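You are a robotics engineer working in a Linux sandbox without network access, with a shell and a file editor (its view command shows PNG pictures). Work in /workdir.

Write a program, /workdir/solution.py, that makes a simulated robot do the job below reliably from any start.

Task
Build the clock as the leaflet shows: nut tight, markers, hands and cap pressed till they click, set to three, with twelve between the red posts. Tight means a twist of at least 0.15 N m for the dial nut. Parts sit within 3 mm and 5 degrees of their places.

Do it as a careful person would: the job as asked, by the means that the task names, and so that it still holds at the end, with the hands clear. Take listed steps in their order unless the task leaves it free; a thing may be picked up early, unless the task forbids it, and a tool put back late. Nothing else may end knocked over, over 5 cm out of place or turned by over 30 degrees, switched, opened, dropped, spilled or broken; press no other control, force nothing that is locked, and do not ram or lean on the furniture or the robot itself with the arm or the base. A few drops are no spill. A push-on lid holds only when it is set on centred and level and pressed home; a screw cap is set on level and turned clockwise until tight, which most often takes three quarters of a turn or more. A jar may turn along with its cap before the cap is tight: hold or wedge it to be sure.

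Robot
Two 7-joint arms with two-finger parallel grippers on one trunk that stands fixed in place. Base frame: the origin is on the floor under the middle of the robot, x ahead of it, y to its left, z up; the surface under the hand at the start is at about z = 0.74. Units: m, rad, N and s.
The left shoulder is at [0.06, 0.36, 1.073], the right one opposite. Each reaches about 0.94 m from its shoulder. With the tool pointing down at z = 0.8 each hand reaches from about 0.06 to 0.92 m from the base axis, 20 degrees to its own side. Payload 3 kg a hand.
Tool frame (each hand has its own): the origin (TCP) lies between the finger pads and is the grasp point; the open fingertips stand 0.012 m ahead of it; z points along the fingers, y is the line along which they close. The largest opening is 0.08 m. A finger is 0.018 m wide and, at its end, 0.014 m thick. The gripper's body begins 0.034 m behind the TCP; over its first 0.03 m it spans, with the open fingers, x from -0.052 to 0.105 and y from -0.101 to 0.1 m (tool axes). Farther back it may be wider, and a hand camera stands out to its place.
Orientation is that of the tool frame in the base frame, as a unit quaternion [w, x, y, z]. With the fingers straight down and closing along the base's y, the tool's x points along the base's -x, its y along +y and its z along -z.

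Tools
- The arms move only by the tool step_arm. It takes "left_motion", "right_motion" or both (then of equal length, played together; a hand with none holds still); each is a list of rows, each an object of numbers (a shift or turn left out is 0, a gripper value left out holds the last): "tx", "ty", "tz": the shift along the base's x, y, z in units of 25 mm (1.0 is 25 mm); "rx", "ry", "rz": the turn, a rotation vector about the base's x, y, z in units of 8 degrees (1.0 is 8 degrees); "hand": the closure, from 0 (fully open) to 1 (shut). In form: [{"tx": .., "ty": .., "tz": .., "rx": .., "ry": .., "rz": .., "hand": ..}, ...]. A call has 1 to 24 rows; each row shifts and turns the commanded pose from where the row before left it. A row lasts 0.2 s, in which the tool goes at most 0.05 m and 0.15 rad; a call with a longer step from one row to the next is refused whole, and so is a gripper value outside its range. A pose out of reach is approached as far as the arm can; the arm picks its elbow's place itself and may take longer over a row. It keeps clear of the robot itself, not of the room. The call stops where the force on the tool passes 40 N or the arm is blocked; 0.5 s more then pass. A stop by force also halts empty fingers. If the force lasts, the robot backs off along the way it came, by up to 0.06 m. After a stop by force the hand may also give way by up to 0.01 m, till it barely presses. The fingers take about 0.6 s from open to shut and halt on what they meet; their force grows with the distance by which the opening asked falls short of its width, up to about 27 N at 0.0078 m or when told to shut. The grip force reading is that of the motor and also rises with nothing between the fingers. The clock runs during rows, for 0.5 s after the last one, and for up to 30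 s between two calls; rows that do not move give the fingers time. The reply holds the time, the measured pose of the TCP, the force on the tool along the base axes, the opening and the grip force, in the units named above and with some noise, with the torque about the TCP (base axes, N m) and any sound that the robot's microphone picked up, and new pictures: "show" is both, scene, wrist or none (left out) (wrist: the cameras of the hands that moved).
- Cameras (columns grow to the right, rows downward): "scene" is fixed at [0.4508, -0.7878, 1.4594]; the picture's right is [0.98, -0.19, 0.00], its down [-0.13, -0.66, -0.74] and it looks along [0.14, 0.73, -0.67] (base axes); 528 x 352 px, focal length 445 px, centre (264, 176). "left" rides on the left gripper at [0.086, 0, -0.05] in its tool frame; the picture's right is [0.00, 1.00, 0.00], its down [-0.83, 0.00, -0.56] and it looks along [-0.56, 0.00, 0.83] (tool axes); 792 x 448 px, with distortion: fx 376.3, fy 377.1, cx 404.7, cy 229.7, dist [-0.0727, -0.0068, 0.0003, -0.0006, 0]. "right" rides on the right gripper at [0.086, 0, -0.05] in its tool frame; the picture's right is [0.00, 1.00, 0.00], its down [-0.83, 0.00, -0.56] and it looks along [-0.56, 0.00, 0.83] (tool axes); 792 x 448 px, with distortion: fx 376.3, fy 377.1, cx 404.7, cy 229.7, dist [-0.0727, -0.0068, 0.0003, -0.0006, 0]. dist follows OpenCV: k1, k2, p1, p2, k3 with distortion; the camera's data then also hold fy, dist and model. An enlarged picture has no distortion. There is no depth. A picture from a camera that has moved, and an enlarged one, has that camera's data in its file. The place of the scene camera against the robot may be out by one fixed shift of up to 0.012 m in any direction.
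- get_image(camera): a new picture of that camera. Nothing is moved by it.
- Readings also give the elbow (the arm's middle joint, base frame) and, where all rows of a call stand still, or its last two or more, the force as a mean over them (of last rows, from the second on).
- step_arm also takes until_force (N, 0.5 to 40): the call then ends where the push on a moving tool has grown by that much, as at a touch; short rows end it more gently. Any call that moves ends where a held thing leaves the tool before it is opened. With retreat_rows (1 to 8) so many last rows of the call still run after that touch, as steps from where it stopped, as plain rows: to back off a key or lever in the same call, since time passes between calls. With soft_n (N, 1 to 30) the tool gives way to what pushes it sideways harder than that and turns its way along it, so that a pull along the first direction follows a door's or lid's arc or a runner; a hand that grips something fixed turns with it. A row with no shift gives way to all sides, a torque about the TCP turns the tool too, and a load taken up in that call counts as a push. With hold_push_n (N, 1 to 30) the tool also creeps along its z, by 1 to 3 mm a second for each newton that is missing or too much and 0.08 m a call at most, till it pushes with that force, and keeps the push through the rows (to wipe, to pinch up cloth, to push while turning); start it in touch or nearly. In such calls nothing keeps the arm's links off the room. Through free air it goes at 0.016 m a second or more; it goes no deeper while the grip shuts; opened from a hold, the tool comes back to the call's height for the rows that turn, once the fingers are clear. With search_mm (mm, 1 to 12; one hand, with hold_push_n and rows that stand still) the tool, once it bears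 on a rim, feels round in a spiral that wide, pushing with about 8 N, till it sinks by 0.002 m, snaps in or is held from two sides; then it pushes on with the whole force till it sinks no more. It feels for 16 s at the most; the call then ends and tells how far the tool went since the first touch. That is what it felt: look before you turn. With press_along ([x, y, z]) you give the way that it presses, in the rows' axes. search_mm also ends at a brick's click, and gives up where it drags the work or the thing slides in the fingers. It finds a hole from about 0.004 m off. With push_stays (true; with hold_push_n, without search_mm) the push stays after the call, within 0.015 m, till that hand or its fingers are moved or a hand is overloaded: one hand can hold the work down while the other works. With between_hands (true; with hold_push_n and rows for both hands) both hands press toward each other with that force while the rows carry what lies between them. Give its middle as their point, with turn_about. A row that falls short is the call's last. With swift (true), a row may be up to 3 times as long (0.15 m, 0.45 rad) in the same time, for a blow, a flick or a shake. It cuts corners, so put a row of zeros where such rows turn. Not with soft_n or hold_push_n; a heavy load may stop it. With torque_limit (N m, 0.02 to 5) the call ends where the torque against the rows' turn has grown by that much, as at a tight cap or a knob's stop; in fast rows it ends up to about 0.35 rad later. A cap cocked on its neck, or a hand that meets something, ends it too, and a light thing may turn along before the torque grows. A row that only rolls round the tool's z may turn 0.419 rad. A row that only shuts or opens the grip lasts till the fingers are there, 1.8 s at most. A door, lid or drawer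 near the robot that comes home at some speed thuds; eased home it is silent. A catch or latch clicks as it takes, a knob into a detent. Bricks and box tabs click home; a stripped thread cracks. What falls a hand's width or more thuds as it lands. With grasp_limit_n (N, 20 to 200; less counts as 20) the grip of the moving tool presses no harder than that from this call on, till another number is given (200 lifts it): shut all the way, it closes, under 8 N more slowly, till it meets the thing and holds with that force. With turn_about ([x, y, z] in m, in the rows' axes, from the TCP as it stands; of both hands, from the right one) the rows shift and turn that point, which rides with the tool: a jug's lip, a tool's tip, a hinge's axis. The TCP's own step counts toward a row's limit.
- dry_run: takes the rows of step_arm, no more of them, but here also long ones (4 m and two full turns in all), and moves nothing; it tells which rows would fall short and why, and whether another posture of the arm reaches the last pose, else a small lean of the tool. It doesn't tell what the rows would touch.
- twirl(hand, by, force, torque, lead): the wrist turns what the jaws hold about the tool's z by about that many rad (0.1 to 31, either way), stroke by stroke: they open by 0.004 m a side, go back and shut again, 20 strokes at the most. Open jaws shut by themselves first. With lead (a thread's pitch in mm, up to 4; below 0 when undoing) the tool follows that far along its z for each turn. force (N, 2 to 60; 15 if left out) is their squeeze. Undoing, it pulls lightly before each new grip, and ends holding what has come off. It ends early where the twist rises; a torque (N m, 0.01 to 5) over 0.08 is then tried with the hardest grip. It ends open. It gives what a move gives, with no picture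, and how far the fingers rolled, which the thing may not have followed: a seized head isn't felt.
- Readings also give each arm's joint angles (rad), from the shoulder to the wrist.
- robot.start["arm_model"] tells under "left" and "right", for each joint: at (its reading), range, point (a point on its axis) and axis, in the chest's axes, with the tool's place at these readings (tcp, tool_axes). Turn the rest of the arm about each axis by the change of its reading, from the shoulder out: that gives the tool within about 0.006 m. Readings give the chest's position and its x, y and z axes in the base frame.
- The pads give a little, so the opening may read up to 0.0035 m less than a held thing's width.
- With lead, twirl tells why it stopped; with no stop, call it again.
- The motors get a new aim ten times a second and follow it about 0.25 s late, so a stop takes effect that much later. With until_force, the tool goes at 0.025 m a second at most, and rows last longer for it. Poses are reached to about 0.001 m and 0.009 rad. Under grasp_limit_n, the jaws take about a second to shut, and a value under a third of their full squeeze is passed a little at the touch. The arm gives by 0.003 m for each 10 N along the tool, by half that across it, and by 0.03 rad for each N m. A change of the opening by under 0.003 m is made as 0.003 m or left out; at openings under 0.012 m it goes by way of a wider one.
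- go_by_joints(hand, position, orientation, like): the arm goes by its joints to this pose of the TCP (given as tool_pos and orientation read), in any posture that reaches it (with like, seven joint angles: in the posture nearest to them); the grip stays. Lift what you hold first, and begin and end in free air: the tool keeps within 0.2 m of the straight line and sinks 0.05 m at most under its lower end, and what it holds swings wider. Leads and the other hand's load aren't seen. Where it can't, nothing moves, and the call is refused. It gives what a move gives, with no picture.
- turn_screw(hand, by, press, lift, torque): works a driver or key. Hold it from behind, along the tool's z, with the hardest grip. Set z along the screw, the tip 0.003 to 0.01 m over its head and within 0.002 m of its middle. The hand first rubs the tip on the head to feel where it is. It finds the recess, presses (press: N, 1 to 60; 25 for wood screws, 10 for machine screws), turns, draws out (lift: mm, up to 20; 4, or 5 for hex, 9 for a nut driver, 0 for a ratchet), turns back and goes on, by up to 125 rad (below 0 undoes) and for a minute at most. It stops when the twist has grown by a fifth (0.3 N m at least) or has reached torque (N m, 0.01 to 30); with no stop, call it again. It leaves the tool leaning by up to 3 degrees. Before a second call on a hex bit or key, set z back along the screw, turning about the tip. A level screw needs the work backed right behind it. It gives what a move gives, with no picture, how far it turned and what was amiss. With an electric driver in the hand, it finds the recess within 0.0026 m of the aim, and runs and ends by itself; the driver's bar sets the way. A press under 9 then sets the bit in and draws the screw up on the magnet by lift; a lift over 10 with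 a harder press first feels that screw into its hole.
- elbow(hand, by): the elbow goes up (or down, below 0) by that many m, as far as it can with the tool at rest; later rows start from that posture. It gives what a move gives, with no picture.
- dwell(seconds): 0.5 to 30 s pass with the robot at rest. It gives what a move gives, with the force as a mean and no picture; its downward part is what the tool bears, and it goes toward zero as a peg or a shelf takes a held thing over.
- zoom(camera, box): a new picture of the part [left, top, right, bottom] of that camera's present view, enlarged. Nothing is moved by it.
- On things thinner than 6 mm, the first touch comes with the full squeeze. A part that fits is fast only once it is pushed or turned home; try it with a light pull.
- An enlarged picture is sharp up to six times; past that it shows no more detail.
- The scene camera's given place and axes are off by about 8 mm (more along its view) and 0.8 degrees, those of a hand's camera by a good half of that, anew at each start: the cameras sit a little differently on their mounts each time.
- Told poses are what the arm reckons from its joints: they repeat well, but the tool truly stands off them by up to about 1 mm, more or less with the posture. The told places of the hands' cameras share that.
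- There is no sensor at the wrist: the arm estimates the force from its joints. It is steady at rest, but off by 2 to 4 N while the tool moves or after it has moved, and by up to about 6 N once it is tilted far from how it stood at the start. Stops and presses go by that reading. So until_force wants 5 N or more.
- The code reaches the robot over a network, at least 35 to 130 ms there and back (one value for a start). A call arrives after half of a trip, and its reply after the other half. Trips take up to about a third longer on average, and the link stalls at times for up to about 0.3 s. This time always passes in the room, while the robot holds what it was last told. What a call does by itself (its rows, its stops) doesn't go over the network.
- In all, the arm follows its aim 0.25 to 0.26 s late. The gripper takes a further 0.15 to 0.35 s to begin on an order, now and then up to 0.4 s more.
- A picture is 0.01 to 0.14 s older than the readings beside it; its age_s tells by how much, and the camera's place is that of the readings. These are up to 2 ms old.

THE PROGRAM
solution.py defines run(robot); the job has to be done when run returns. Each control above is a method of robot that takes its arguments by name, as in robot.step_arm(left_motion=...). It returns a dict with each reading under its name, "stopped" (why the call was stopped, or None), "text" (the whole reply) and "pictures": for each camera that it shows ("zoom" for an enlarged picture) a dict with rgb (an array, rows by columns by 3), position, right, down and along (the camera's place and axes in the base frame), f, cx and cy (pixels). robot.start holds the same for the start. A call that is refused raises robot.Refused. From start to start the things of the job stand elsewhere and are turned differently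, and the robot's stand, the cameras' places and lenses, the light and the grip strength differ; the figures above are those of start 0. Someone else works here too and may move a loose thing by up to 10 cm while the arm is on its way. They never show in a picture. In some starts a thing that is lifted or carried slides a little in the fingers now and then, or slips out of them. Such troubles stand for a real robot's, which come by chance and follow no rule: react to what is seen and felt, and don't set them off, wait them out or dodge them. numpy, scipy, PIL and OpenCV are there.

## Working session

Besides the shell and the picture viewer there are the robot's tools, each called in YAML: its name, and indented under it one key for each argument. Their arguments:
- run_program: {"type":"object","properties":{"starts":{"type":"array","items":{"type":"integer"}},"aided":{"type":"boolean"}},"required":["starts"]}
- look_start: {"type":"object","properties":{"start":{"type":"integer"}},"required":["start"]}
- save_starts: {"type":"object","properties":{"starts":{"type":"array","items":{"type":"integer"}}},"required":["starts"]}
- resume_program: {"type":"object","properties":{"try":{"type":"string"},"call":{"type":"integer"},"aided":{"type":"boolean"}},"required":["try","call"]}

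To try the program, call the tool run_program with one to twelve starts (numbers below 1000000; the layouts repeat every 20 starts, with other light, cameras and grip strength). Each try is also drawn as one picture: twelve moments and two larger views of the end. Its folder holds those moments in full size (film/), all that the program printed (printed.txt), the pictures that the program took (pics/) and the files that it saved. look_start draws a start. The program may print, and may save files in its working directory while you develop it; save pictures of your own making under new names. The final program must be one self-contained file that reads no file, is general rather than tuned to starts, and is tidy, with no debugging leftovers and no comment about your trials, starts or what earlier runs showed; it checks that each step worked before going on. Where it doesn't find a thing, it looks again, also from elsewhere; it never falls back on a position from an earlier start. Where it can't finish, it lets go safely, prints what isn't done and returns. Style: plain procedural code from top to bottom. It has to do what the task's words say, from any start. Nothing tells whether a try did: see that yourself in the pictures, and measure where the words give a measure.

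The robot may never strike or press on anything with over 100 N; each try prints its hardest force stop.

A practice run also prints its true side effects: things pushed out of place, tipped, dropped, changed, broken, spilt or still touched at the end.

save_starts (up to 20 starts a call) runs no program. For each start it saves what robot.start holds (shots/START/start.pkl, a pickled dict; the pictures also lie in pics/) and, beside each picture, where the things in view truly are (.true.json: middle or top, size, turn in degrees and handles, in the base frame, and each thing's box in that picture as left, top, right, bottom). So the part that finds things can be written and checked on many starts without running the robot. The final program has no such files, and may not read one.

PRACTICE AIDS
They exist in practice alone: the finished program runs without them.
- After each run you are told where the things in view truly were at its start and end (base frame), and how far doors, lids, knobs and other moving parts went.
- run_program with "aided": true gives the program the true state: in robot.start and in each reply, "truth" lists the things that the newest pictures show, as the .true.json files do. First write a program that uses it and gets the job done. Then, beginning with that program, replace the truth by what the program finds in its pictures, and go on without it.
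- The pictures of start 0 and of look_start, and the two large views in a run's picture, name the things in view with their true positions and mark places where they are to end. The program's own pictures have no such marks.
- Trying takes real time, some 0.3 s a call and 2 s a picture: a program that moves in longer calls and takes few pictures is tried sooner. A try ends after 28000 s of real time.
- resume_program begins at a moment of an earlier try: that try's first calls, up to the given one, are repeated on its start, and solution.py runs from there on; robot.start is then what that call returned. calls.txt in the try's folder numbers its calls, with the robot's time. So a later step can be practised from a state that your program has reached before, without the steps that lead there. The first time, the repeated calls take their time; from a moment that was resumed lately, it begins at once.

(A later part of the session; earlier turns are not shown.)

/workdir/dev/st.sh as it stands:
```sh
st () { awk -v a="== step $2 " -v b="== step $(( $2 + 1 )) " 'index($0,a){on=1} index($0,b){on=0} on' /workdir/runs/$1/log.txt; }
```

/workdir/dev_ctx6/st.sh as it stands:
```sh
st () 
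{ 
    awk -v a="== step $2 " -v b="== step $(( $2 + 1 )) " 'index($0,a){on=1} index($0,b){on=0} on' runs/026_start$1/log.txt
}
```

```bash
cd /workdir; . dev/st.sh; st 035_start50 15 | cut -c1-220 | head -150
```

```text
== step 15 small marker 5 call 1249 real 0 elbow y 0.00
  #1250 t1716 step_arm 1{'hand': 0.7250000000000001}  l [568.2 -79.4 832.4] F[0. 0. 1.] w20.7 
  #1251 t1717 step_arm 2  l [568.1 -79.4 880.4] F[-0.  0.  0.] w20.7 
  #1252 t1718 step_arm 4  l [ 585.2 -203.   880.3] F[-1. -1. -1.] w20.7 
  #1253 t1721 go_by_joints 0 [ 0.8   0.94  0.03  1.12 -0.02  1.09 -0.75] l [ 585.1 -202.4  880.8] F[-1. -2.  0.] w20.7 
   part small marker [ 590.92 -209.02  768.64] 0.28 False
  #1256 t1725 step_arm 11  l [ 529.3  170.  1020.5] F[-3. -3. -1.] w20.7 
  #1257 t1727 go_by_joints 0 [ 0.38  0.14 -0.04  1.98  0.13  1.39  0.29] l [ 529.9  169.9 1019.8] F[-0. -0. -1.] w20.7 
  #1263 t1730 step_arm 1{'hand': 0.7250000000000001}  l [ 530.   169.9 1019.8] F[-0. -0. -1.] w20.7 
  #1264 t1733 step_arm 10  l [ 583.5 -199.5  879.3] F[-1.  0. -1.] w20.7 
  #1265 t1736 go_by_joints 0 [ 0.81  0.92  0.01  1.15 -0.    1.07 -0.75] l [ 583.8 -200.4  880.1] F[-1.  1. -1.] w20.7 
   part small marker [ 590.96 -209.58  768.63] 0.29 False
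  #1268 t1739 step_arm 11  l [ 419.2  170.4 1020.3] F[-2.  0.  0.] w20.7 
  #1269 t1742 go_by_joints 0 [ 0.5  -0.15 -0.08  2.34  0.15  1.31  0.36] l [ 420.   170.3 1019.7] F[-1.  0. -0.] w20.7 
  #1275 t1745 step_arm 1{'hand': 0.7250000000000001}  l [ 419.9  170.2 1019.7] F[-1.  0. -0.] w20.7 
  #1276 t1746 step_arm 5  l [483.3  80.5 880.3] F[-2. -1.  0.] w20.7 
  #1277 t1748 go_by_joints 0 [ 0.61  0.2  -0.03  2.38  0.01  0.56  1.36] l [483.4  80.9 879.9] F[-3.  1. -1.] w20.7 
   part small marker [482.5   75.8  766.71] 0.87 True
  #1280 t1750 step_arm 2  l [482.1  76.2 801.3] F[-1. -0. -1.] w20.7 
   part small marker [480.47  73.8  766.22] 0.63 True
  #1283 t1753 step_arm 2  l [482.7  75.8 880.2] F[-0. -1. -1.] w20.7 
  #1284 t1754 step_arm 2  l [477.8  69.1 879.9] F[-1. -0.  1.] w20.7 
  #1285 t1758 go_by_joints 0 [ 0.66  0.26 -0.    2.24 -0.28  0.82 -0.7 ] l [478.2  68.9 880.1] F[ 0. -1.  0.] w20.7 
  #1286 t1758 step_arm 1  l [478.4  68.6 874.1] F[-1. -0.  1.] w20.7 
  #1289 t1760 step_arm 1  l [478.2  68.4 880.7] F[-1. -0.  1.] w20.7 
  #1290 t1761 step_arm 3  l [487.3  72.1 880.4] F[-1. -2.  0.] w20.7 
  #1291 t1764 go_by_joints 0 [0.47 0.3  0.09 2.17 0.14 0.9  0.46] l [487.7  71.2 880.5] F[-0.  0.  0.] w20.7 
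  #1292 t1765 step_arm 1  l [487.4  71.2 873.9] F[-1. -0.  2.] w20.7 
   stray small marker [481.48  74.71 760.34] [486.62  79.33 754.09] 179 -76 0.67 True
  #1295 t1770 step_arm 1{'hand': 0.7250000000000001}  l [487.4  71.3 873.9] F[-1. -0.  2.] w20.7 
   plan left -75 0 0.0 0.011
  #1296 t1770 step_arm 1  l [487.2  71.4 879.9] F[-2.  0. -2.] w20.7 
  #1297 t1771 step_arm 2  l [487.6  79.9 881.3] F[-2.  1.  0.] w20.7 
  #1298 t1774 go_by_joints 0 [ 0.56  0.21  0.02  2.36 -0.01  0.57 -0.72] l [487.2  79.6 880.7] F[-0.  0. -1.] w20.7 
  #1299 t1775 step_arm 1  l [487.2  79.6 880.7] F[-0.  0. -1.] w20.7 
  #1300 t1780 step_arm 24 {'until_force': 6.0} l [486.7  79.3 786.7] F[-1.  1. -1.] w20.7 
  #1301 t1783 step_arm 13 {'until_force': 6.0} l [486.7  79.3 770.5] F[-1.  0.  0.] w20.7 stopped in row 11 (left hand): the force on the tool changed by as much as was asked; the commanded pose now lies on the row's lin
  #1302 t1784 step_arm 1  l [486.6  79.5 771.4] F[-1.  0.  0.] w20.7 
TROUBLE small marker 5: the small marker could not be gripped
  #1304 t1786 step_arm 1{'hand': 0.64125}  l [486.6  79.5 771.4] F[-1.  0.  0.] w28.5 
  #1305 t1787 step_arm 3  l [486.8  79.7 880.1] F[-1.  1. -1.] w28.5 
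  #1306 t1789 step_arm 6  l [ 486.9 -118.1  951. ] F[-2.  1. -0.] w28.5 
  #1307 t1791 go_by_joints 0 [0.75 0.5  0.05 1.65 0.18 1.18 0.71] l [ 487.3 -118.1  951. ] F[-1. -0. -0.] w28.5 
   cradle [ 505.52 -115.53  741.23] 179.2 0.84
  #1310 t1794 step_arm 3  l [ 441.2 -151.8  880.1] F[-2.  0.  2.] w28.5 
  #1311 t1795 step_arm 1  l [ 441.5 -150.7  863.3] F[-1.  1. -0.] w28.5 
   dial [-1.76  0.41  1.  ] 0.99
   sits [ 0.   -0.83  4.97] 0.0 0.12 0.24 1.0
  #1315 t1797 step_arm 1  l [ 441.8 -150.9  880.3] F[ 0.  1. -0.] w28.5 
  #1316 t1798 step_arm 1  l [ 440.8 -150.5  880.8] F[ 1.  0. -1.] w28.5 
  #1317 t1800 go_by_joints 0 [ 0.92  0.5   0.01  1.88 -0.01  0.75 -0.11] l [ 440.8 -150.4  880.5] F[-1.  0. -0.] w28.5 
  #1318 t1801 step_arm 1  l [ 440.4 -151.   864.3] F[-1.  1.  0.] w28.5 
   dial [ 1.32  1.27 -0.48] 0.88
   sits [-1.03 -0.64  4.  ] 0.0 0.07 0.14 1.0
  #1322 t1803 step_arm 1  l [ 440.2 -150.8  880.3] F[-0.  0. -0.] w28.5 
  #1323 t1806 step_arm 11  l [490.7  76.4 951. ] F[-1. -2. -1.] w28.5 
  #1329 t1811 step_arm 4  l [482.3  72.8 880.6] F[-0. -0.  1.] w28.5 
  #1330 t1814 go_by_joints 0 [ 0.68  0.27 -0.04  2.24 -0.28  0.82 -0.72] l [483.   73.3 880.3] F[-1.  0.  1.] w28.5 
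  #1331 t1815 step_arm 1  l [483.   73.3 872.3] F[-0.  1.  2.] w28.5 
  #1334 t1817 step_arm 1  l [483.   73.3 880.2] F[0. 0. 1.] w28.5 
  #1335 t1818 step_arm 3  l [491.5  76.1 881.1] F[-1. -1.  1.] w28.5 
  #1336 t1821 go_by_joints 0 [0.48 0.3  0.07 2.16 0.15 0.9  0.44] l [491.7  75.4 880.7] F[-2. -1.  2.] w28.5 
  #1337 t1822 step_arm 1  l [491.9  75.5 871.7] F[-1.  1.  1.] w28.5 
   stray small marker [486.    79.   758.42] [486.56  79.33 753.83] 179 -31 0.71 True
  #1340 t1826 step_arm 1{'hand': 0.7250000000000001}  l [491.9  75.5 871.9] F[-1.  1.  1.] w21.6 
   plan left 45 0 0.0 0.014
  #1341 t1827 step_arm 1  l [491.7  75.4 880.4] F[-1.  1. -0.] w21.6 
  #1342 t1830 step_arm 8  l [487.2  79.2 880.9] F[-1.  0.  2.] w21.6 
  #1343 t1830 step_arm 1  l [487.   79.6 880.1] F[-1.  0.  2.] w21.6 
  #1344 t1836 step_arm 24 {'until_force': 6.0} l [487.   79.3 786.9] F[-2. -0. -0.] w21.6 
  #1345 t1839 step_arm 13 {'until_force': 6.0} l [486.9  79.9 770.6] F[-3.  0.  2.] w21.6 stopped in row 11 (left hand): the force on the tool changed by as much as was asked; the commanded pose now lies on the row's lin
  #1346 t1839 step_arm 1  l [486.9  79.2 771.4] F[-3.  1.  1.] w21.6 
TROUBLE small marker 5: the small marker could not be gripped
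  #1348 t1842 step_arm 1{'hand': 0.63}  l [486.9  79.2 771.4] F[-2.  1.  1.] w29.7 
  #1349 t1843 step_arm 3  l [486.8  79.5 880.7] F[-1.  2.  1.] w29.7 
  #1350 t1845 step_arm 8  l [ 487.3 -116.7  950.8] F[-2.  1.  0.] w29.7 
   cradle [ 505.64 -115.75  741.2 ] 179.2 0.84
  #1353 t1847 step_arm 3  l [ 442.7 -150.6  880.4] F[-1. -0.  0.] w29.7 
  #1354 t1848 step_arm 1  l [ 442.4 -151.5  862.9] F[-2.  0.  1.] w29.7 
   dial [-1.67  0.48  0.89] 0.98
   sits [-0.03 -0.41  4.69] 0.0 0.17 0.24 1.0
  #1358 t1850 step_arm 1  l [ 442. -151.  880.] F[-2.  0.  0.] w29.7 
  #1359 t1851 step_arm 1  l [ 440.8 -150.7  880. ] F[-1.  0. -1.] w29.7 
  #1360 t1853 go_by_joints 0 [ 0.93  0.5   0.    1.88  0.01  0.76 -0.12] l [ 440.2 -150.9  880.2] F[-1.  0.  1.] w29.7 
  #1361 t1854 step_arm 1  l [ 440.2 -150.9  864.6] F[-1.  0. -1.] w29.7 
   dial [ 1.38  1.64 -0.27] 0.91
   sits [-1.04 -0.63  3.92] 0.0 0.07 0.13 1.0
  #1365 t1856 step_arm 1  l [ 439.9 -150.5  880.1] F[-2. -1. -1.] w29.7 
  #1366 t1859 step_arm 11  l [492.   75.6 951.2] F[-2.  0. -0.] w29.7 
  #1372 t1865 step_arm 4  l [483.8  72.5 880.2] F[-3.  0.  0.] w29.7 
  #1373 t1868 go_by_joints 0 [ 0.65  0.27 -0.    2.24 -0.28  0.82 -0.71] l [482.6  72.6 880.7] F[-1. -0.  0.] w29.7 
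  #1374 t1869 step_arm 1  l [482.6  73.4 871.9] F[-3. -1. -0.] w29.7 
  #1377 t1870 step_arm 1  l [482.9  73.2 881. ] F[-1.  0. -1.] w29.7 
  #1378 t1872 step_arm 3  l [491.1  75.1 880. ] F[-3.  0.  0.] w29.7 
  #1379 t1875 go_by_joints 0 [0.49 0.3  0.06 2.16 0.15 0.9  0.44] l [491.9  75.7 880.2] F[-1. -0.  2.] w29.7 
  #1380 t1875 step_arm 1  l [491.7  75.8 871.6] F[-1. -0. -0.] w29.7 
   stray small marker [486.    79.   758.42] [486.32  79.34 752.96] 180 90 0.69 True
  #1383 t1880 step_arm 1{'hand': 0.7250000000000001}  l [491.8  75.8 871.9] F[-1. -0. -0.] w21.6 
   plan left -45 0 0.0 0.015
  #1384 t1881 step_arm 1  l [491.8  76.  880.2] F[-2.  0. -0.] w21.6 
  #1385 t1883 step_arm 8  l [486.9  78.4 881.1] F[-2. -0.  0.] w21.6 
  #1386 t1884 step_arm 1  l [486.4  79.4 881. ] F[-1.  0.  0.] w21.6 
  #1387 t1889 step_arm 24 {'until_force': 6.0} l [485.8  79.6 786.2] F[-2.  1.  1.] w21.6 
  #1388 t1892 step_arm 13 {'until_force': 6.0} l [486.5  79.8 770.4] F[-1.  2.  2.] w21.6 stopped in row 11 (left hand): the force on the tool changed by as much as was asked; the commanded pose now lies on the row's lin
  #1389 t1893 step_arm 1  l [486.5  79.7 770.4] F[-1.  1.  0.] w21.6 
TROUBLE small marker 5: the small marker could not be gripped
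  #1391 t1895 step_arm 1{'hand': 0.63}  l [486.4  79.4 770.8] F[-1.  1.  0.] w29.7 
  #1392 t1896 step_arm 3  l [486.2  79.2 881.4] F[-1.  1. -1.] w29.7 
  #1393 t1898 step_arm 6  l [ 487.5 -116.3  951. ] F[-1.  1.  0.] w29.7 
  #1394 t1900 go_by_joints 0 [0.67 0.51 0.14 1.65 0.13 1.18 0.74] l [ 488.  -115.9  951.3] F[-2. -0.  1.] w29.7 
   cradle [ 505.5  -115.61  741.25] 179.2 0.83
  #1397 t1902 step_arm 3  l [ 441.9 -150.3  881.1] F[-1. -1.  1.] w29.7 
  #1398 t1903 step_arm 1  l [ 441.3 -151.9  862.7] F[-1.  0. -1.] w29.7 
   dial [-1.57  0.41  1.03] 0.98
   sits [ 0.01 -0.84  4.94] 0.0 0.12 0.23 1.0
  #1402 t1905 step_arm 1  l [ 442.2 -151.3  879.6] F[-1.  0. -0.] w29.7 
  #1403 t1906 step_arm 1  l [ 439.5 -151.1  881.7] F[-2.  0. -1.] w29.7 
  #1404 t1908 go_by_joints 0 [ 0.93  0.5   0.    1.88  0.    0.76 -0.12] l [ 440.5 -151.3  880.5] F[-2. -0. -1.] w29.7 
  #1405 t1909 step_arm 1  l [ 440.6 -151.4  864.3] F[-1. -0.  1.] w29.7 
   dial [ 1.48  1.4  -0.51] 0.91
   sits [-0.01 -0.    4.47] 0.0 0.07 0.13 1.0
  #1409 t1911 step_arm 1  l [ 440.2 -150.8  880.3] F[-1.  1.  0.] w29.7 
  #1410 t1914 step_arm 11  l [490.6  76.8 951.2] F[-2. -0. -0.] w29.7 
  #1416 t1920 step_arm 4  l [483.8  73.6 880.3] F[-1.  0.  1.] w29.7 
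  #1417 t1922 go_by_joints 0 [ 0.65  0.27 -0.    2.23 -0.28  0.83 -0.71] l [483.1  73.  880. ] F[-2.  0.  1.] w29.7 
  #1418 t1923 step_arm 1  l [482.9  72.6 872.5] F[-2. -0.  2.] w29.7 
  #1421 t1925 step_arm 1  l [483.   72.9 880.3] F[-1. -0.  0.] w29.7 
  #1422 t1926 step_arm 3  l [493.2  75.6 880.6] F[-2.  0.  0.] w29.7 
  #1423 t1929 go_by_joints 0 [0.48 0.3  0.07 2.16 0.15 0.9  0.44] l [492.2  75.6 880.6] F[-1.  0.  1.] w29.7 
  #1424 t1930 step_arm 1  l [492.2  75.8 872.1] F[-1.  0.  0.] w29.7 
   stray small marker [486.5   79.   758.42] [486.45  79.3  753.95] 179 -72 0.7 True
  #1427 t1935 step_arm 1{'hand': 0.7250000000000001}  l [492.2  75.8 872.1] F[-0.  0.  0.] w21.6 
   plan left -105 0 0.0 0.016
  #1428 t1936 step_arm 1  l [492.   76.  880.3] F[-1.  1.  1.] w21.6 
  #1429 t1937 step_arm 2  l [486.6  79.2 880.5] F[-1. -1.  0.] w21.6 
  #1430 t1940 go_by_joints 0 [ 0.55  0.2   0.04  2.37 -0.01  0.57 -1.24] l [486.4  79.3 880.5] F[-1.  2.  1.] w21.6 
  #1431 t1941 step_arm 1  l [486.4  79.4 880.5] F[-1.  2.  1.] w21.6 
  #1432 t1946 step_arm 24 {'until_force': 6.0} l [486.5  79.1 786.5] F[-1.  0. -0.] w21.6 
  #1433 t1949 step_arm 13 {'until_force': 6.0} l [486.5  79.4 770.6] F[0. 1. 1.] w21.6 stopped in row 11 (left hand): the force on the tool changed by as much as was asked; the commanded pose now lies on the row's line, 
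  #1434 t1950 step_arm 1  l [486.2  79.5 771.7] F[-0.  1.  1.] w21.6 
TROUBLE small marker 5: the small marker could not be gripped
  #1436 t1952 step_arm 1{'hand': 0.63}  l [486.2  79.5 771.7] F[-0.  1.  1.] w29.7 
  #1437 t1953 step_arm 3  l [486.2  80.  879.7] F[-1.  0.  1.] w29.7 
  #1438 t1955 step_arm 6  l [ 487.9 -117.3  951. ] F[-3.  0.  0.] w29.7 
  #1439 t1958 go_by_joints 0 [0.74 0.51 0.06 1.65 0.17 1.18 0.72] l [ 488.  -117.1  951. ] F[-3.  0.  1.] w29.7 
   cradle [ 505.19 -115.46  741.25] 179.2 0.83
  #1442 t1961 step_arm 3  l [ 440.8 -151.8  880.5] F[-0. -0.  0.] w29.7 
  #1443 t1962 step_arm 1  l [ 441.9 -150.7  863.9] F[-1.  1.  0.] w29.7 
   dial [-1.46  0.39  0.96] 0.98
   sits [0.03 1.22 5.16] 0.0 0.08 0.18 1.0
```

```bash
cd /workdir; cat dev/p6_parts.py
```

```text
# ---------------------------------------------------------------- finding and picking up the round parts

def part_size(part):
    return part.blade[-1][0] if len(part.blade) else part.radius


def part_doubts(part, level, height):
    return doubts(level, height, 3 * DEG if len(part.blade) else 0.0)


def part_corners(part, pose, margin=0.0):
    """Points round a part's body and round the end of its pin."""
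    rings = [ring(part.radius + margin, z, 12) for z in (margin, -part.height - margin)]
    return place(pose, np.vstack(rings + [ring(part.pin_radius, -part.height - part.pin, 12)])[:, :3])


def hide_part(view, part, pose, margin=MM):
    hide(view, part_corners(part, pose, margin))
    if len(part.blade):
        hide(view, place(pose, [(x, side * (y + margin), -part.height) for x, y in [(0, 4 * MM), *part.blade] for side in (-1, 1)]))


def over_clock(point, half=PANEL_HALF):
    return np.abs(place(inverse(W.panel), point)[:2]).max() < half


def look_poses(hand, spot, distance, pitch):
    """Tool poses from which a hand can look at a spot, within its reach and away from the trunk and the room's sides."""
    poses = [viewpoint(hand, spot, distance, yaw * DEG, pitch) for yaw in (0, -30, 30, -60, 60, -90, 90)]
    return [pose for pose in poses if spare_reach(hand, pose) > 5 * MM and spare_roll(hand, pose) > 8 * DEG
            and not cramped(hand, pose) and pose[0] > 0.33 and place(tool_frame(pose), HAND_POINTS)[:, 1].max() < 0.5]


def examine(hand, name, spot):
    """Looks from two sides for a part that lies in any way near a spot. Returns its pose, or None."""
    part, views = PARTS[name], []
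    inward = np.clip(bearing(W.cradle[:3, 3] - spot), -45 * DEG, 45 * DEG)
    pairs = [(abs(a[3] + b[3] - 2 * inward) + abs(b[3] - a[3] - 90 * DEG) + 9 * (looker != hand), looker, a, b)
             for looker in HANDS for a, b in permutations(look_poses(looker, spot, 0.2, 15 * DEG), 2) if b[3] - a[3] > 50 * DEG]
    if not pairs:
        return None
    _, hand, *poses = min(pairs, key=lambda pair: pair[0])
    for pose in poses:
        travel(hand, pose)
        views.append(close_view(hand, spot, part_size(part) + 22 * MM))
    pose, score = fit_stray(views, part, spot)
    tint = any(tint_fits(view, name, pose) for view in views)
    print("   stray", name, spot * 1000, middle_of(part, pose) * 1000, round(lean_of(pose) / DEG), round(bearing(-pose[:, 2]) / DEG), round(score, 2), tint)
    if score < 0.61 or not tint:
        return None
    W.examined = SimpleNamespace(pose=pose, views=views)
    for view in views:
        hide_part(view, part, pose, 1.5 * MM)
        view.edges = np.abs(edge_field(view.shade, view.clear)) > 0.45
    return pose


def is_examined(pose):
    return W.examined is not None and W.examined.pose is pose


def strays(name, view, near, within):
    """Yields the poses of parts that have fallen or been moved to within some distance of a point, likeliest first."""
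    part, spots = PARTS[name], []
    on_panel = W.panel[2, 3] + part.height / 2
    for spot in find_patches(view, name, W.table + BOARD + part.height)[:40]:
        higher = on_level(view, project(view, spot), on_panel)
        spots.append(higher if W.panel_seated and over_clock(higher) else spot)
    for lifted in (0, part.pin) if W.panel_seated else ():
        poses = find_parts(view, name, on_panel + part.height / 2 + lifted)
        spots += [middle_of(part, pose) for pose in poses if over_clock(pose[:3, 3])]
    done = [(hole_point(hour), 11 * MM) for hour in W.filled]
    done += [(W.panel[:3, 3], 25 * MM)] * (name in ("large marker", "small marker", "minute hand"))
    found = [spot_stray(view, part, spot) for spot in spots if apart(spot, near) < within and is_in_front(spot)]
    for spot, score in sorted(found, key=lambda item: apart(item[0], near) / within / 4 - item[1])[:6 + len(done)]:
        if score > 0.55 and all(apart(spot, point) > reach for point, reach in done + W.dismissed):
            W.dismissed.append((spot, 10 * MM))
            pose = examine(view.hand, name, spot)
            if pose is not None and all(apart(pose[:3, 3], point) > 4 * MM for point, _ in done):
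                yield pose


def is_in_front(point):
    """Whether a point lies well in front of the leaflet, which stands behind the cradle, or to its side."""
    return point[0] < W.cradle[0, 3] + 135 * MM or point[1] > W.cradle[1, 3] + 0.2


def sightings(name, hand):
    """Yields rough poses of loose parts of this kind: near where one was lost or put, then as laid out, then anywhere."""
    spot, W.lost, W.dismissed, views, tried = W.lost, None, [], [], []
    if spot is not None:
        if W.taken is not None and apart(spot, W.taken[:3, 3]) < 15 * MM:
            yield W.taken
        for pose in look_poses(hand, np.r_[spot[:2], W.table + 30 * MM], 0.27, 22 * DEG)[::3]:
            travel(hand, pose)
            yield from strays(name, wide_view(hand), spot, 0.2)
    for view in look_around(hand):
        views.append(view)
        for pose in find_parts(view, name)[:3] if any(view is known for known in W.views) else ():
            if (is_in_front(pose[:3, 3]) or likeness([view], partial(round_outline, PARTS[name]), pose) > 0.7) and sum(
                    apart(pose[:3, 3], point) < 5 * MM for point in tried) < 2:
                tried.append(pose[:3, 3])
                yield pose
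                W.views.clear()
                break
    for view in views[::-1]:
        yield from strays(name, view, W.cradle[:3, 3] if spot is None else spot, 0.6)


def measure_part(hand, name, rough, yaw):
    """Comes down over a part that seems upright, looking at it from two heights. Returns its pose, or None."""
    part, pose, views = PARTS[name], rough, []
    outline = partial(round_outline, part)
    for height, span in ((max(W.table + CARRY - rough[2, 3], 80 * MM), 12 * MM), (FINGERTIP + 22 * MM, 6 * MM)):
        travel(hand, pose_at(pose[:3, 3] + height * UP, yaw))
        views.append(close_view(hand, place(pose, [(0, 0, 0), (part_size(part), 0, 0)]), part.radius + span + 4 * MM))
        pose = search(views[-1:], partial(round_outline, without_blade(part)), [pose], span, 0.5 * MM)[0]
        if len(part.blade):
            pose = aim_blade(views[-1:], part, pose, 25)[0]
        doubt = part_doubts(part, MM, 0) + doubts(ray=along_ray(views[-1], pose[:3, 3], 3 * MM))
        pose = fit(views[-1:], outline, pose, doubt)[0]
        score = likeness(views[-1:], outline, pose)
        print("   part", name, pose[:3, 3] * 1000, round(score, 2), tint_fits(views[-1], name, pose))
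        if score < 0.5:
            return None
    both = fit(views, outline, pose, part_doubts(part, 2 * MM, 3 * MM), 2 * MM)[0]
    z = (both[2, 3] + 2 * rough[2, 3]) / 3 if abs(both[2, 3] - rough[2, 3]) < 3 * MM else both[2, 3]
    pose[:3, 3] = on_level(views[-1], project(views[-1], pose[:3, 3]), z)
    detailed = partial(fallen_outline, part)
    if part.pin and evidence(views, detailed, flipped(part, both)) > 0.9 * evidence(views, detailed, both):
        closer = examine(hand, name, middle_of(part, pose))
        pose = pose if closer is None or is_upright(part, closer) else closer
    return pose if any(tint_fits(view, name, pose) for view in views) else None


def is_upright(part, pose):
    return lean_of(pose) < 9 * DEG or (part.bore and not len(part.blade) and lean_of(pose) > 171 * DEG)


def grip_pose(part, pose, yaw, pitch=0.0, aside=0.0):
    """The tool pose for gripping a part. A lying one is taken at the pads' edge, so that its foot stands out."""
    if is_upright(part, pose) and not pitch:
        return pose_at(middle_of(part, pose) + (part.height / 2 + FINGERTIP - part.grip) * UP + aside * heading(yaw), yaw)
    goal = pose_at(np.zeros(3), yaw, pitch)
    axes, middle = tool_frame(goal)[:3, :3], middle_of(part, pose)
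    x = -7 * MM * np.sign(pitch) if pitch else np.clip(aside - 5.5 * MM * (pose[:3, 2] @ axes[:, 0]), -5.5 * MM, 5.5 * MM)
    above = middle[2] - part_corners(part, pose)[:, 2].min() - min(MM, part.height / 8)
    depth = (min(above, 8 * MM) - (9 * MM - abs(x)) * abs(np.sin(pitch))) / np.cos(pitch)
    goal[:3] = middle - axes @ [x, 0, FINGERTIP - depth]
    return goal


def clutter(part, pose, goal):
    """The share of the spots under the open fingers at which the last close look showed edges of other things."""
    if not is_examined(pose) or over_clock(pose[:3, 3]):
        return 0.0
    across = part.radius + np.arange(2, 20) * MM
    spots = np.stack(np.meshgrid(np.arange(-10, 11) * MM, np.r_[across, -across], [FINGERTIP, 2 * MM]), -1)
    return np.mean([lookup(view.edges, project(view, place(tool_frame(goal), spots))) for view in W.examined.views])


def finger_room(part, pose, yaw):
    """How far the open fingers stay from the clock's side or, on top of it, from what is mounted there."""
    middle = middle_of(part, pose)
    fingers = [middle + side * (part.radius + 12 * MM) * heading(yaw + np.pi / 2) for side in (-1, 1)]
    if not over_clock(middle):
        return min(np.abs(place(inverse(W.cradle), finger)[:2]).max() for finger in fingers) - POST[1] - 9 * MM
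    things = [(hole_point(hour), PARTS[hole_kind(hour)].radius) for hour in W.filled] + [(W.panel[:3, 3], 11 * MM)]
    return min(apart(finger, point) - radius - 11 * MM for finger in fingers for point, radius in things)


def plan_grip(hand, name, pose, pointing=None):
    """The best yaw, pitch and sideways shift of the tool for gripping a part, or None if the hand cannot get at it."""
    part, position, options = PARTS[name], pose[:3, 3], []
    floor = part_corners(part, pose)[:, 2].min()
    blade, lying = bearing(pose[:, 0]), 9 * DEG < lean_of(pose) < 171 * DEG
    best_yaw = blade if len(part.blade) else bearing(-pose[:, 2]) if lying else 0.0
    ways = [(pitch * DEG, 0.0) for pitch in (0, 15, -15, 30, 40)] + [(0.0, -5 * MM), (0.0, 5 * MM)] * is_examined(pose)
    for yaw in yaw_choices(hand, position, best_yaw + np.arange(0, 360, 180 if len(part.blade) else 15) * DEG):
        cost = abs(yaw)
        if lying and not len(part.blade):
            cost += {0: 0, 180: 5, 90: 9, 270: 9}.get(round((yaw - best_yaw) / DEG) % 360, 16)
        if pointing is not None and not yaw_choices(hand, W.cradle[:3, 3], [yaw + pointing - blade]):
            cost += 30
        for pitch, aside in ways:
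            goal = grip_pose(part, pose, yaw, pitch, aside)
            short = max(0, 4 * MM - clearance(goal, floor)) + max(0, -finger_room(part, pose, yaw)) + cramped(hand, goal) / 5
            failures = sum(np.exp(-(apart(goal, tried) / (5 * MM)) ** 2 - (wrap(yaw - tried[3], np.pi) / (20 * DEG)) ** 2)
                           for tried in W.failed_grips)
            awkward = 13 * bool(pitch) + abs(pitch) + 4 * bool(aside) + 400 * clutter(part, pose, goal)
            if spare_reach(hand, goal) > 5 * MM:
                options.append((cost + 5 * short / MM + 20 * failures + awkward, yaw, pitch, aside))
    return min(options)[1:] if options else None


def take_part(hand, name, pose, goal):
    """Comes down on a part with open jaws, grips it and lifts it."""
    part, width = PARTS[name], 0.0
    touched = touch_down(hand, goal[2], step=2 * MM)
    if touched and part.height > 5 * MM:
        lift(hand, 0.7 * MM)
    if pose_now(hand)[2] < goal[2] + max(part.grip / 2, 2.5 * MM):
        set_jaws(hand, 2 * part.radius - 3 * MM if name == "rubber washer" else 0)
        width = opening(hand)
    if not min(2 * part.radius, part.height + part.pin + 20 * MM * bool(part.bore)) - 3.5 * MM < width < 2 * part.radius + 4 * MM:
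        W.failed_grips.append(goal)
        W.lost = pose[:3, 3]
        raise Trouble(f"the {name} could not be gripped")
    hold(hand, name, pose)
    W.held.pose[1, 3] -= middle_of(part, W.held.pose)[1]
    W.held.gripped = W.held.pose.copy()
    print("   grip", W.held.pose[:3, 3] * 1000, round(goal[3] / DEG), touched)
    move(hand, raised(W.aim[hand], 10 * MM), 0.025)
    rise(hand)


def set_down():
    """Stands the held part on a free spot, as upright as the wrist can manage, to be taken anew. Washers and hands go back
    where they were laid out. The others go on the panel's near edge, where the hand has room to lean far over."""
    hand, name, held = W.held.hand, W.held.name, W.held.pose
    part, pitch = PARTS[name], np.arctan2(held[0, 2], -held[2, 2])
    if W.panel_seated and part.height > 5 * MM and not len(part.blade):
        panel = square(W.panel)
        spot = place(panel, [-81 * MM, SIDE[hand] * 52 * MM, 0])
        pitch = 90 * DEG if abs(pitch) > 100 * DEG and abs(wrap(pitch - 140 * DEG)) < 90 * DEG else pitch * (pitch > -45 * DEG)
        yaw = bearing(panel[:, 0]) - SIDE[hand] * np.pi * (pitch > 20 * DEG)
    else:
        home = W.homes.get(name, upright(place(square(W.cradle), [-0.15, 0, part.height])))
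        spot, pitch = place(home, -part.height * UP), np.clip(pitch, -20 * DEG, 40 * DEG)
        yaws = bearing(home[:, 0]) + np.array([0, np.pi]) if len(part.blade) else np.arange(0, 360, 30) * DEG
        yaw = max(yaw_choices(hand, spot, yaws), key=lambda yaw: min(clearance(pose_at(spot + 10 * MM * UP, yaw, pitch), 0), 4 * MM))
    goal = pose_at(np.zeros(3), yaw, pitch)
    pose = tool_frame(goal) @ held
    goal[:3] = spot - np.r_[middle_of(part, pose)[:2], part_corners(part, pose)[:, 2].min()]
    above = np.r_[goal[:2], W.table + CARRY]
    travel(hand, pose_at(above, yaw))
    move(hand, pose_at(above, yaw, pitch))
    move(hand, raised(goal, 12 * MM), 0.1)
    touch_down(hand, goal[2] - 5 * MM, step=1.5 * MM)
    print("   set down", round(pitch / DEG), (pose_now(hand) - goal)[:3] * 1000)
    let_go()
    rise(hand)
    move(hand, pose_at(W.aim[hand][:3], yaw))
    W.lost = spot


def try_to_take(name, hand, pose, pointing):
    """Takes a sighted part. If it lies badly or out of this hand's reach, it is set down in a better way instead.
    Returns whether it was there."""
    part = PARTS[name]
    taker = hand if plan_grip(hand, name, pose, pointing) else other(hand)
    plan = plan_grip(taker, name, pose, pointing)
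    if plan is None:
        return False
    yaw, pitch, aside = plan
    direct = is_upright(part, pose) and not pitch and not aside
    if not direct and not is_examined(pose):
        pose = examine(taker, name, middle_of(part, pose))
        return pose is not None and try_to_take(name, hand, pose, pointing)
    set_jaws(taker, 2 * part.radius + 10 * MM)
    if direct:
        rough = upright(middle_of(part, pose) + part.height / 2 * UP, bearing(pose[:, 0]))
        pose = measure_part(taker, name, rough, yaw)
        if pose is None or not is_upright(part, pose):
            return pose is not None and try_to_take(name, hand, pose, pointing)
        yaw += wrap(bearing(pose[:, 0]) - bearing(rough[:, 0]))
        if not over_clock(pose[:3, 3], POST[1]):
            W.homes.setdefault(name, pose)
    goal = grip_pose(part, pose, yaw, pitch, aside)
    if direct:
        travel(taker, raised(goal, part.grip + 5 * MM))
    else:
        print("   plan", taker, round(yaw / DEG), round(pitch / DEG), aside * 1000, round(clutter(part, pose, goal), 3))
        above = np.r_[goal[:2], W.table + CARRY]
        travel(taker, pose_at(above, yaw))
        move(taker, pose_at(above, yaw, pitch))
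        touch_down(taker, goal[2] + 25 * MM, step=4 * MM)
    W.taken = pose if direct else None
    for view in W.views:
        hide_part(view, part, pose, 4 * MM)
    take_part(taker, name, pose, goal)
    if abs(W.held.pose[1, 2]) > 0.2 and not len(part.blade):
        W.held.pose = inverse(tool_now(taker)) @ frame(middle_of(part, tool_now(taker) @ W.held.pose) + part.height / 2 * UP)
    if taker != hand or not direct:
        set_down()
    return True


def fetch(name, hand, pointing=None):
    """Gets a part of this kind upright into the hand, unless it is still there from an earlier attempt."""
    if W.held is not None and W.held.spoiled:
        set_down()
    for _ in range(5):
        if W.held is not None or not any(try_to_take(name, hand, pose, pointing) for pose in sightings(name, hand)):
            break
    if W.held is None:
        raise Trouble(f"the {name} was not found")


def fit_held(view, part, pose, across, along, tip=0.0):
    """Fits a part between the pads, given how far it may be off across and along the fingers and how far tipped."""
    if len(part.blade):
        aimed, score = aim_blade([view], part, pose, 45)
        pose = aimed if score > 0.3 else pose
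    doubt = np.diag([across, 0.4 * MM, along, 0, tip, 3 * DEG * bool(len(part.blade))]) @ np.kron(np.eye(2), view.tool[:3, :3].T)
    return fit([view], partial(round_outline, part), pose, doubt, 1.5 * MM, 0.35)


def fit_slid(view, part, expected, tips):
    """Fits a part that has slid along the fingers and may have tipped by one of these angles."""
    axes = view.tool[:3, :3]
    poses = [frame(slide * axes[:, 2]) @ tipped(expected, tip * axes[:, 1], -part.height / 2 * UP)
             for tip in tips for slide in np.arange(-3 * MM, 9 * MM, 0.4 * MM)]
    pose = search([view], partial(round_outline, without_blade(part)), poses, 0.4 * MM, 0.4 * MM, [axes[:, 1], np.zeros(3)])[0]
    return fit_held(view, part, pose, 0.5 * MM, 2 * MM, 5 * DEG * (len(tips) > 1))


def measure_held(view):
    """Measures again how the part sits in the jaws, and masks it in the picture."""
    name, expected = W.held.name, view.tool @ W.held.gripped
    part = PARTS[name]
    pose, seen = fit_held(view, part, expected, 2 * MM, 0.1 * MM)
    off = (pose - expected)[:3, 3] @ view.tool[:3, 0]
    pose[:3, 3] -= 0.4 * off * view.tool[:3, 0]
    print("   held", round(off * 1000, 2), (inverse(view.tool) @ pose)[:3, 3] * 1000, round(wrap(bearing(pose[:, 0]) - bearing(expected[:, 0])) / DEG, 1), round(seen, 2))
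    seen *= abs(off) < 2 * MM
    for tips, margin in (([0.0], 0.1), (np.arange(-24, 25, 4) * DEG, 0.2)):
        if seen < 0.6:
            slid, slid_seen = fit_slid(view, part, expected, tips)
            print("   SLID?", view.tool[:3, :3].T @ (middle_of(part, slid) - middle_of(part, expected)) * 1000, round(lean_of(slid) / DEG), round(slid_seen, 2))
            if slid_seen > max(seen + margin, 0.55):
                pose, seen, W.held.gripped = slid, slid_seen, inverse(view.tool) @ slid
    if seen < 0.35 or not tint_fits(view, name, pose):
        W.held.spoiled = True
        raise Trouble(f"the {name} is not to be made out in the fingers")
    W.held.pose = inverse(view.tool) @ pose
    hide_part(view, part, pose)


def tool_with(position, yaw):
    """The tool pose at this yaw that has the held part upright, with the middle of its foot at a position."""
    pose = pose_at(np.zeros(3), yaw)
    axis = (tool_frame(pose) @ W.held.pose)[:3, 2]
    pose[4:] = np.cross(axis, UP)[:2] / np.sinc(np.arccos(np.clip(axis[2], -1, 1)) / np.pi)
    pose[:3] = position - place(tool_frame(pose) @ W.held.pose, [0, 0, -PARTS[W.held.name].height])
    return pose


def held_point():
    return place(tool_now(W.held.hand), W.held.pose[:3, 3])
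```

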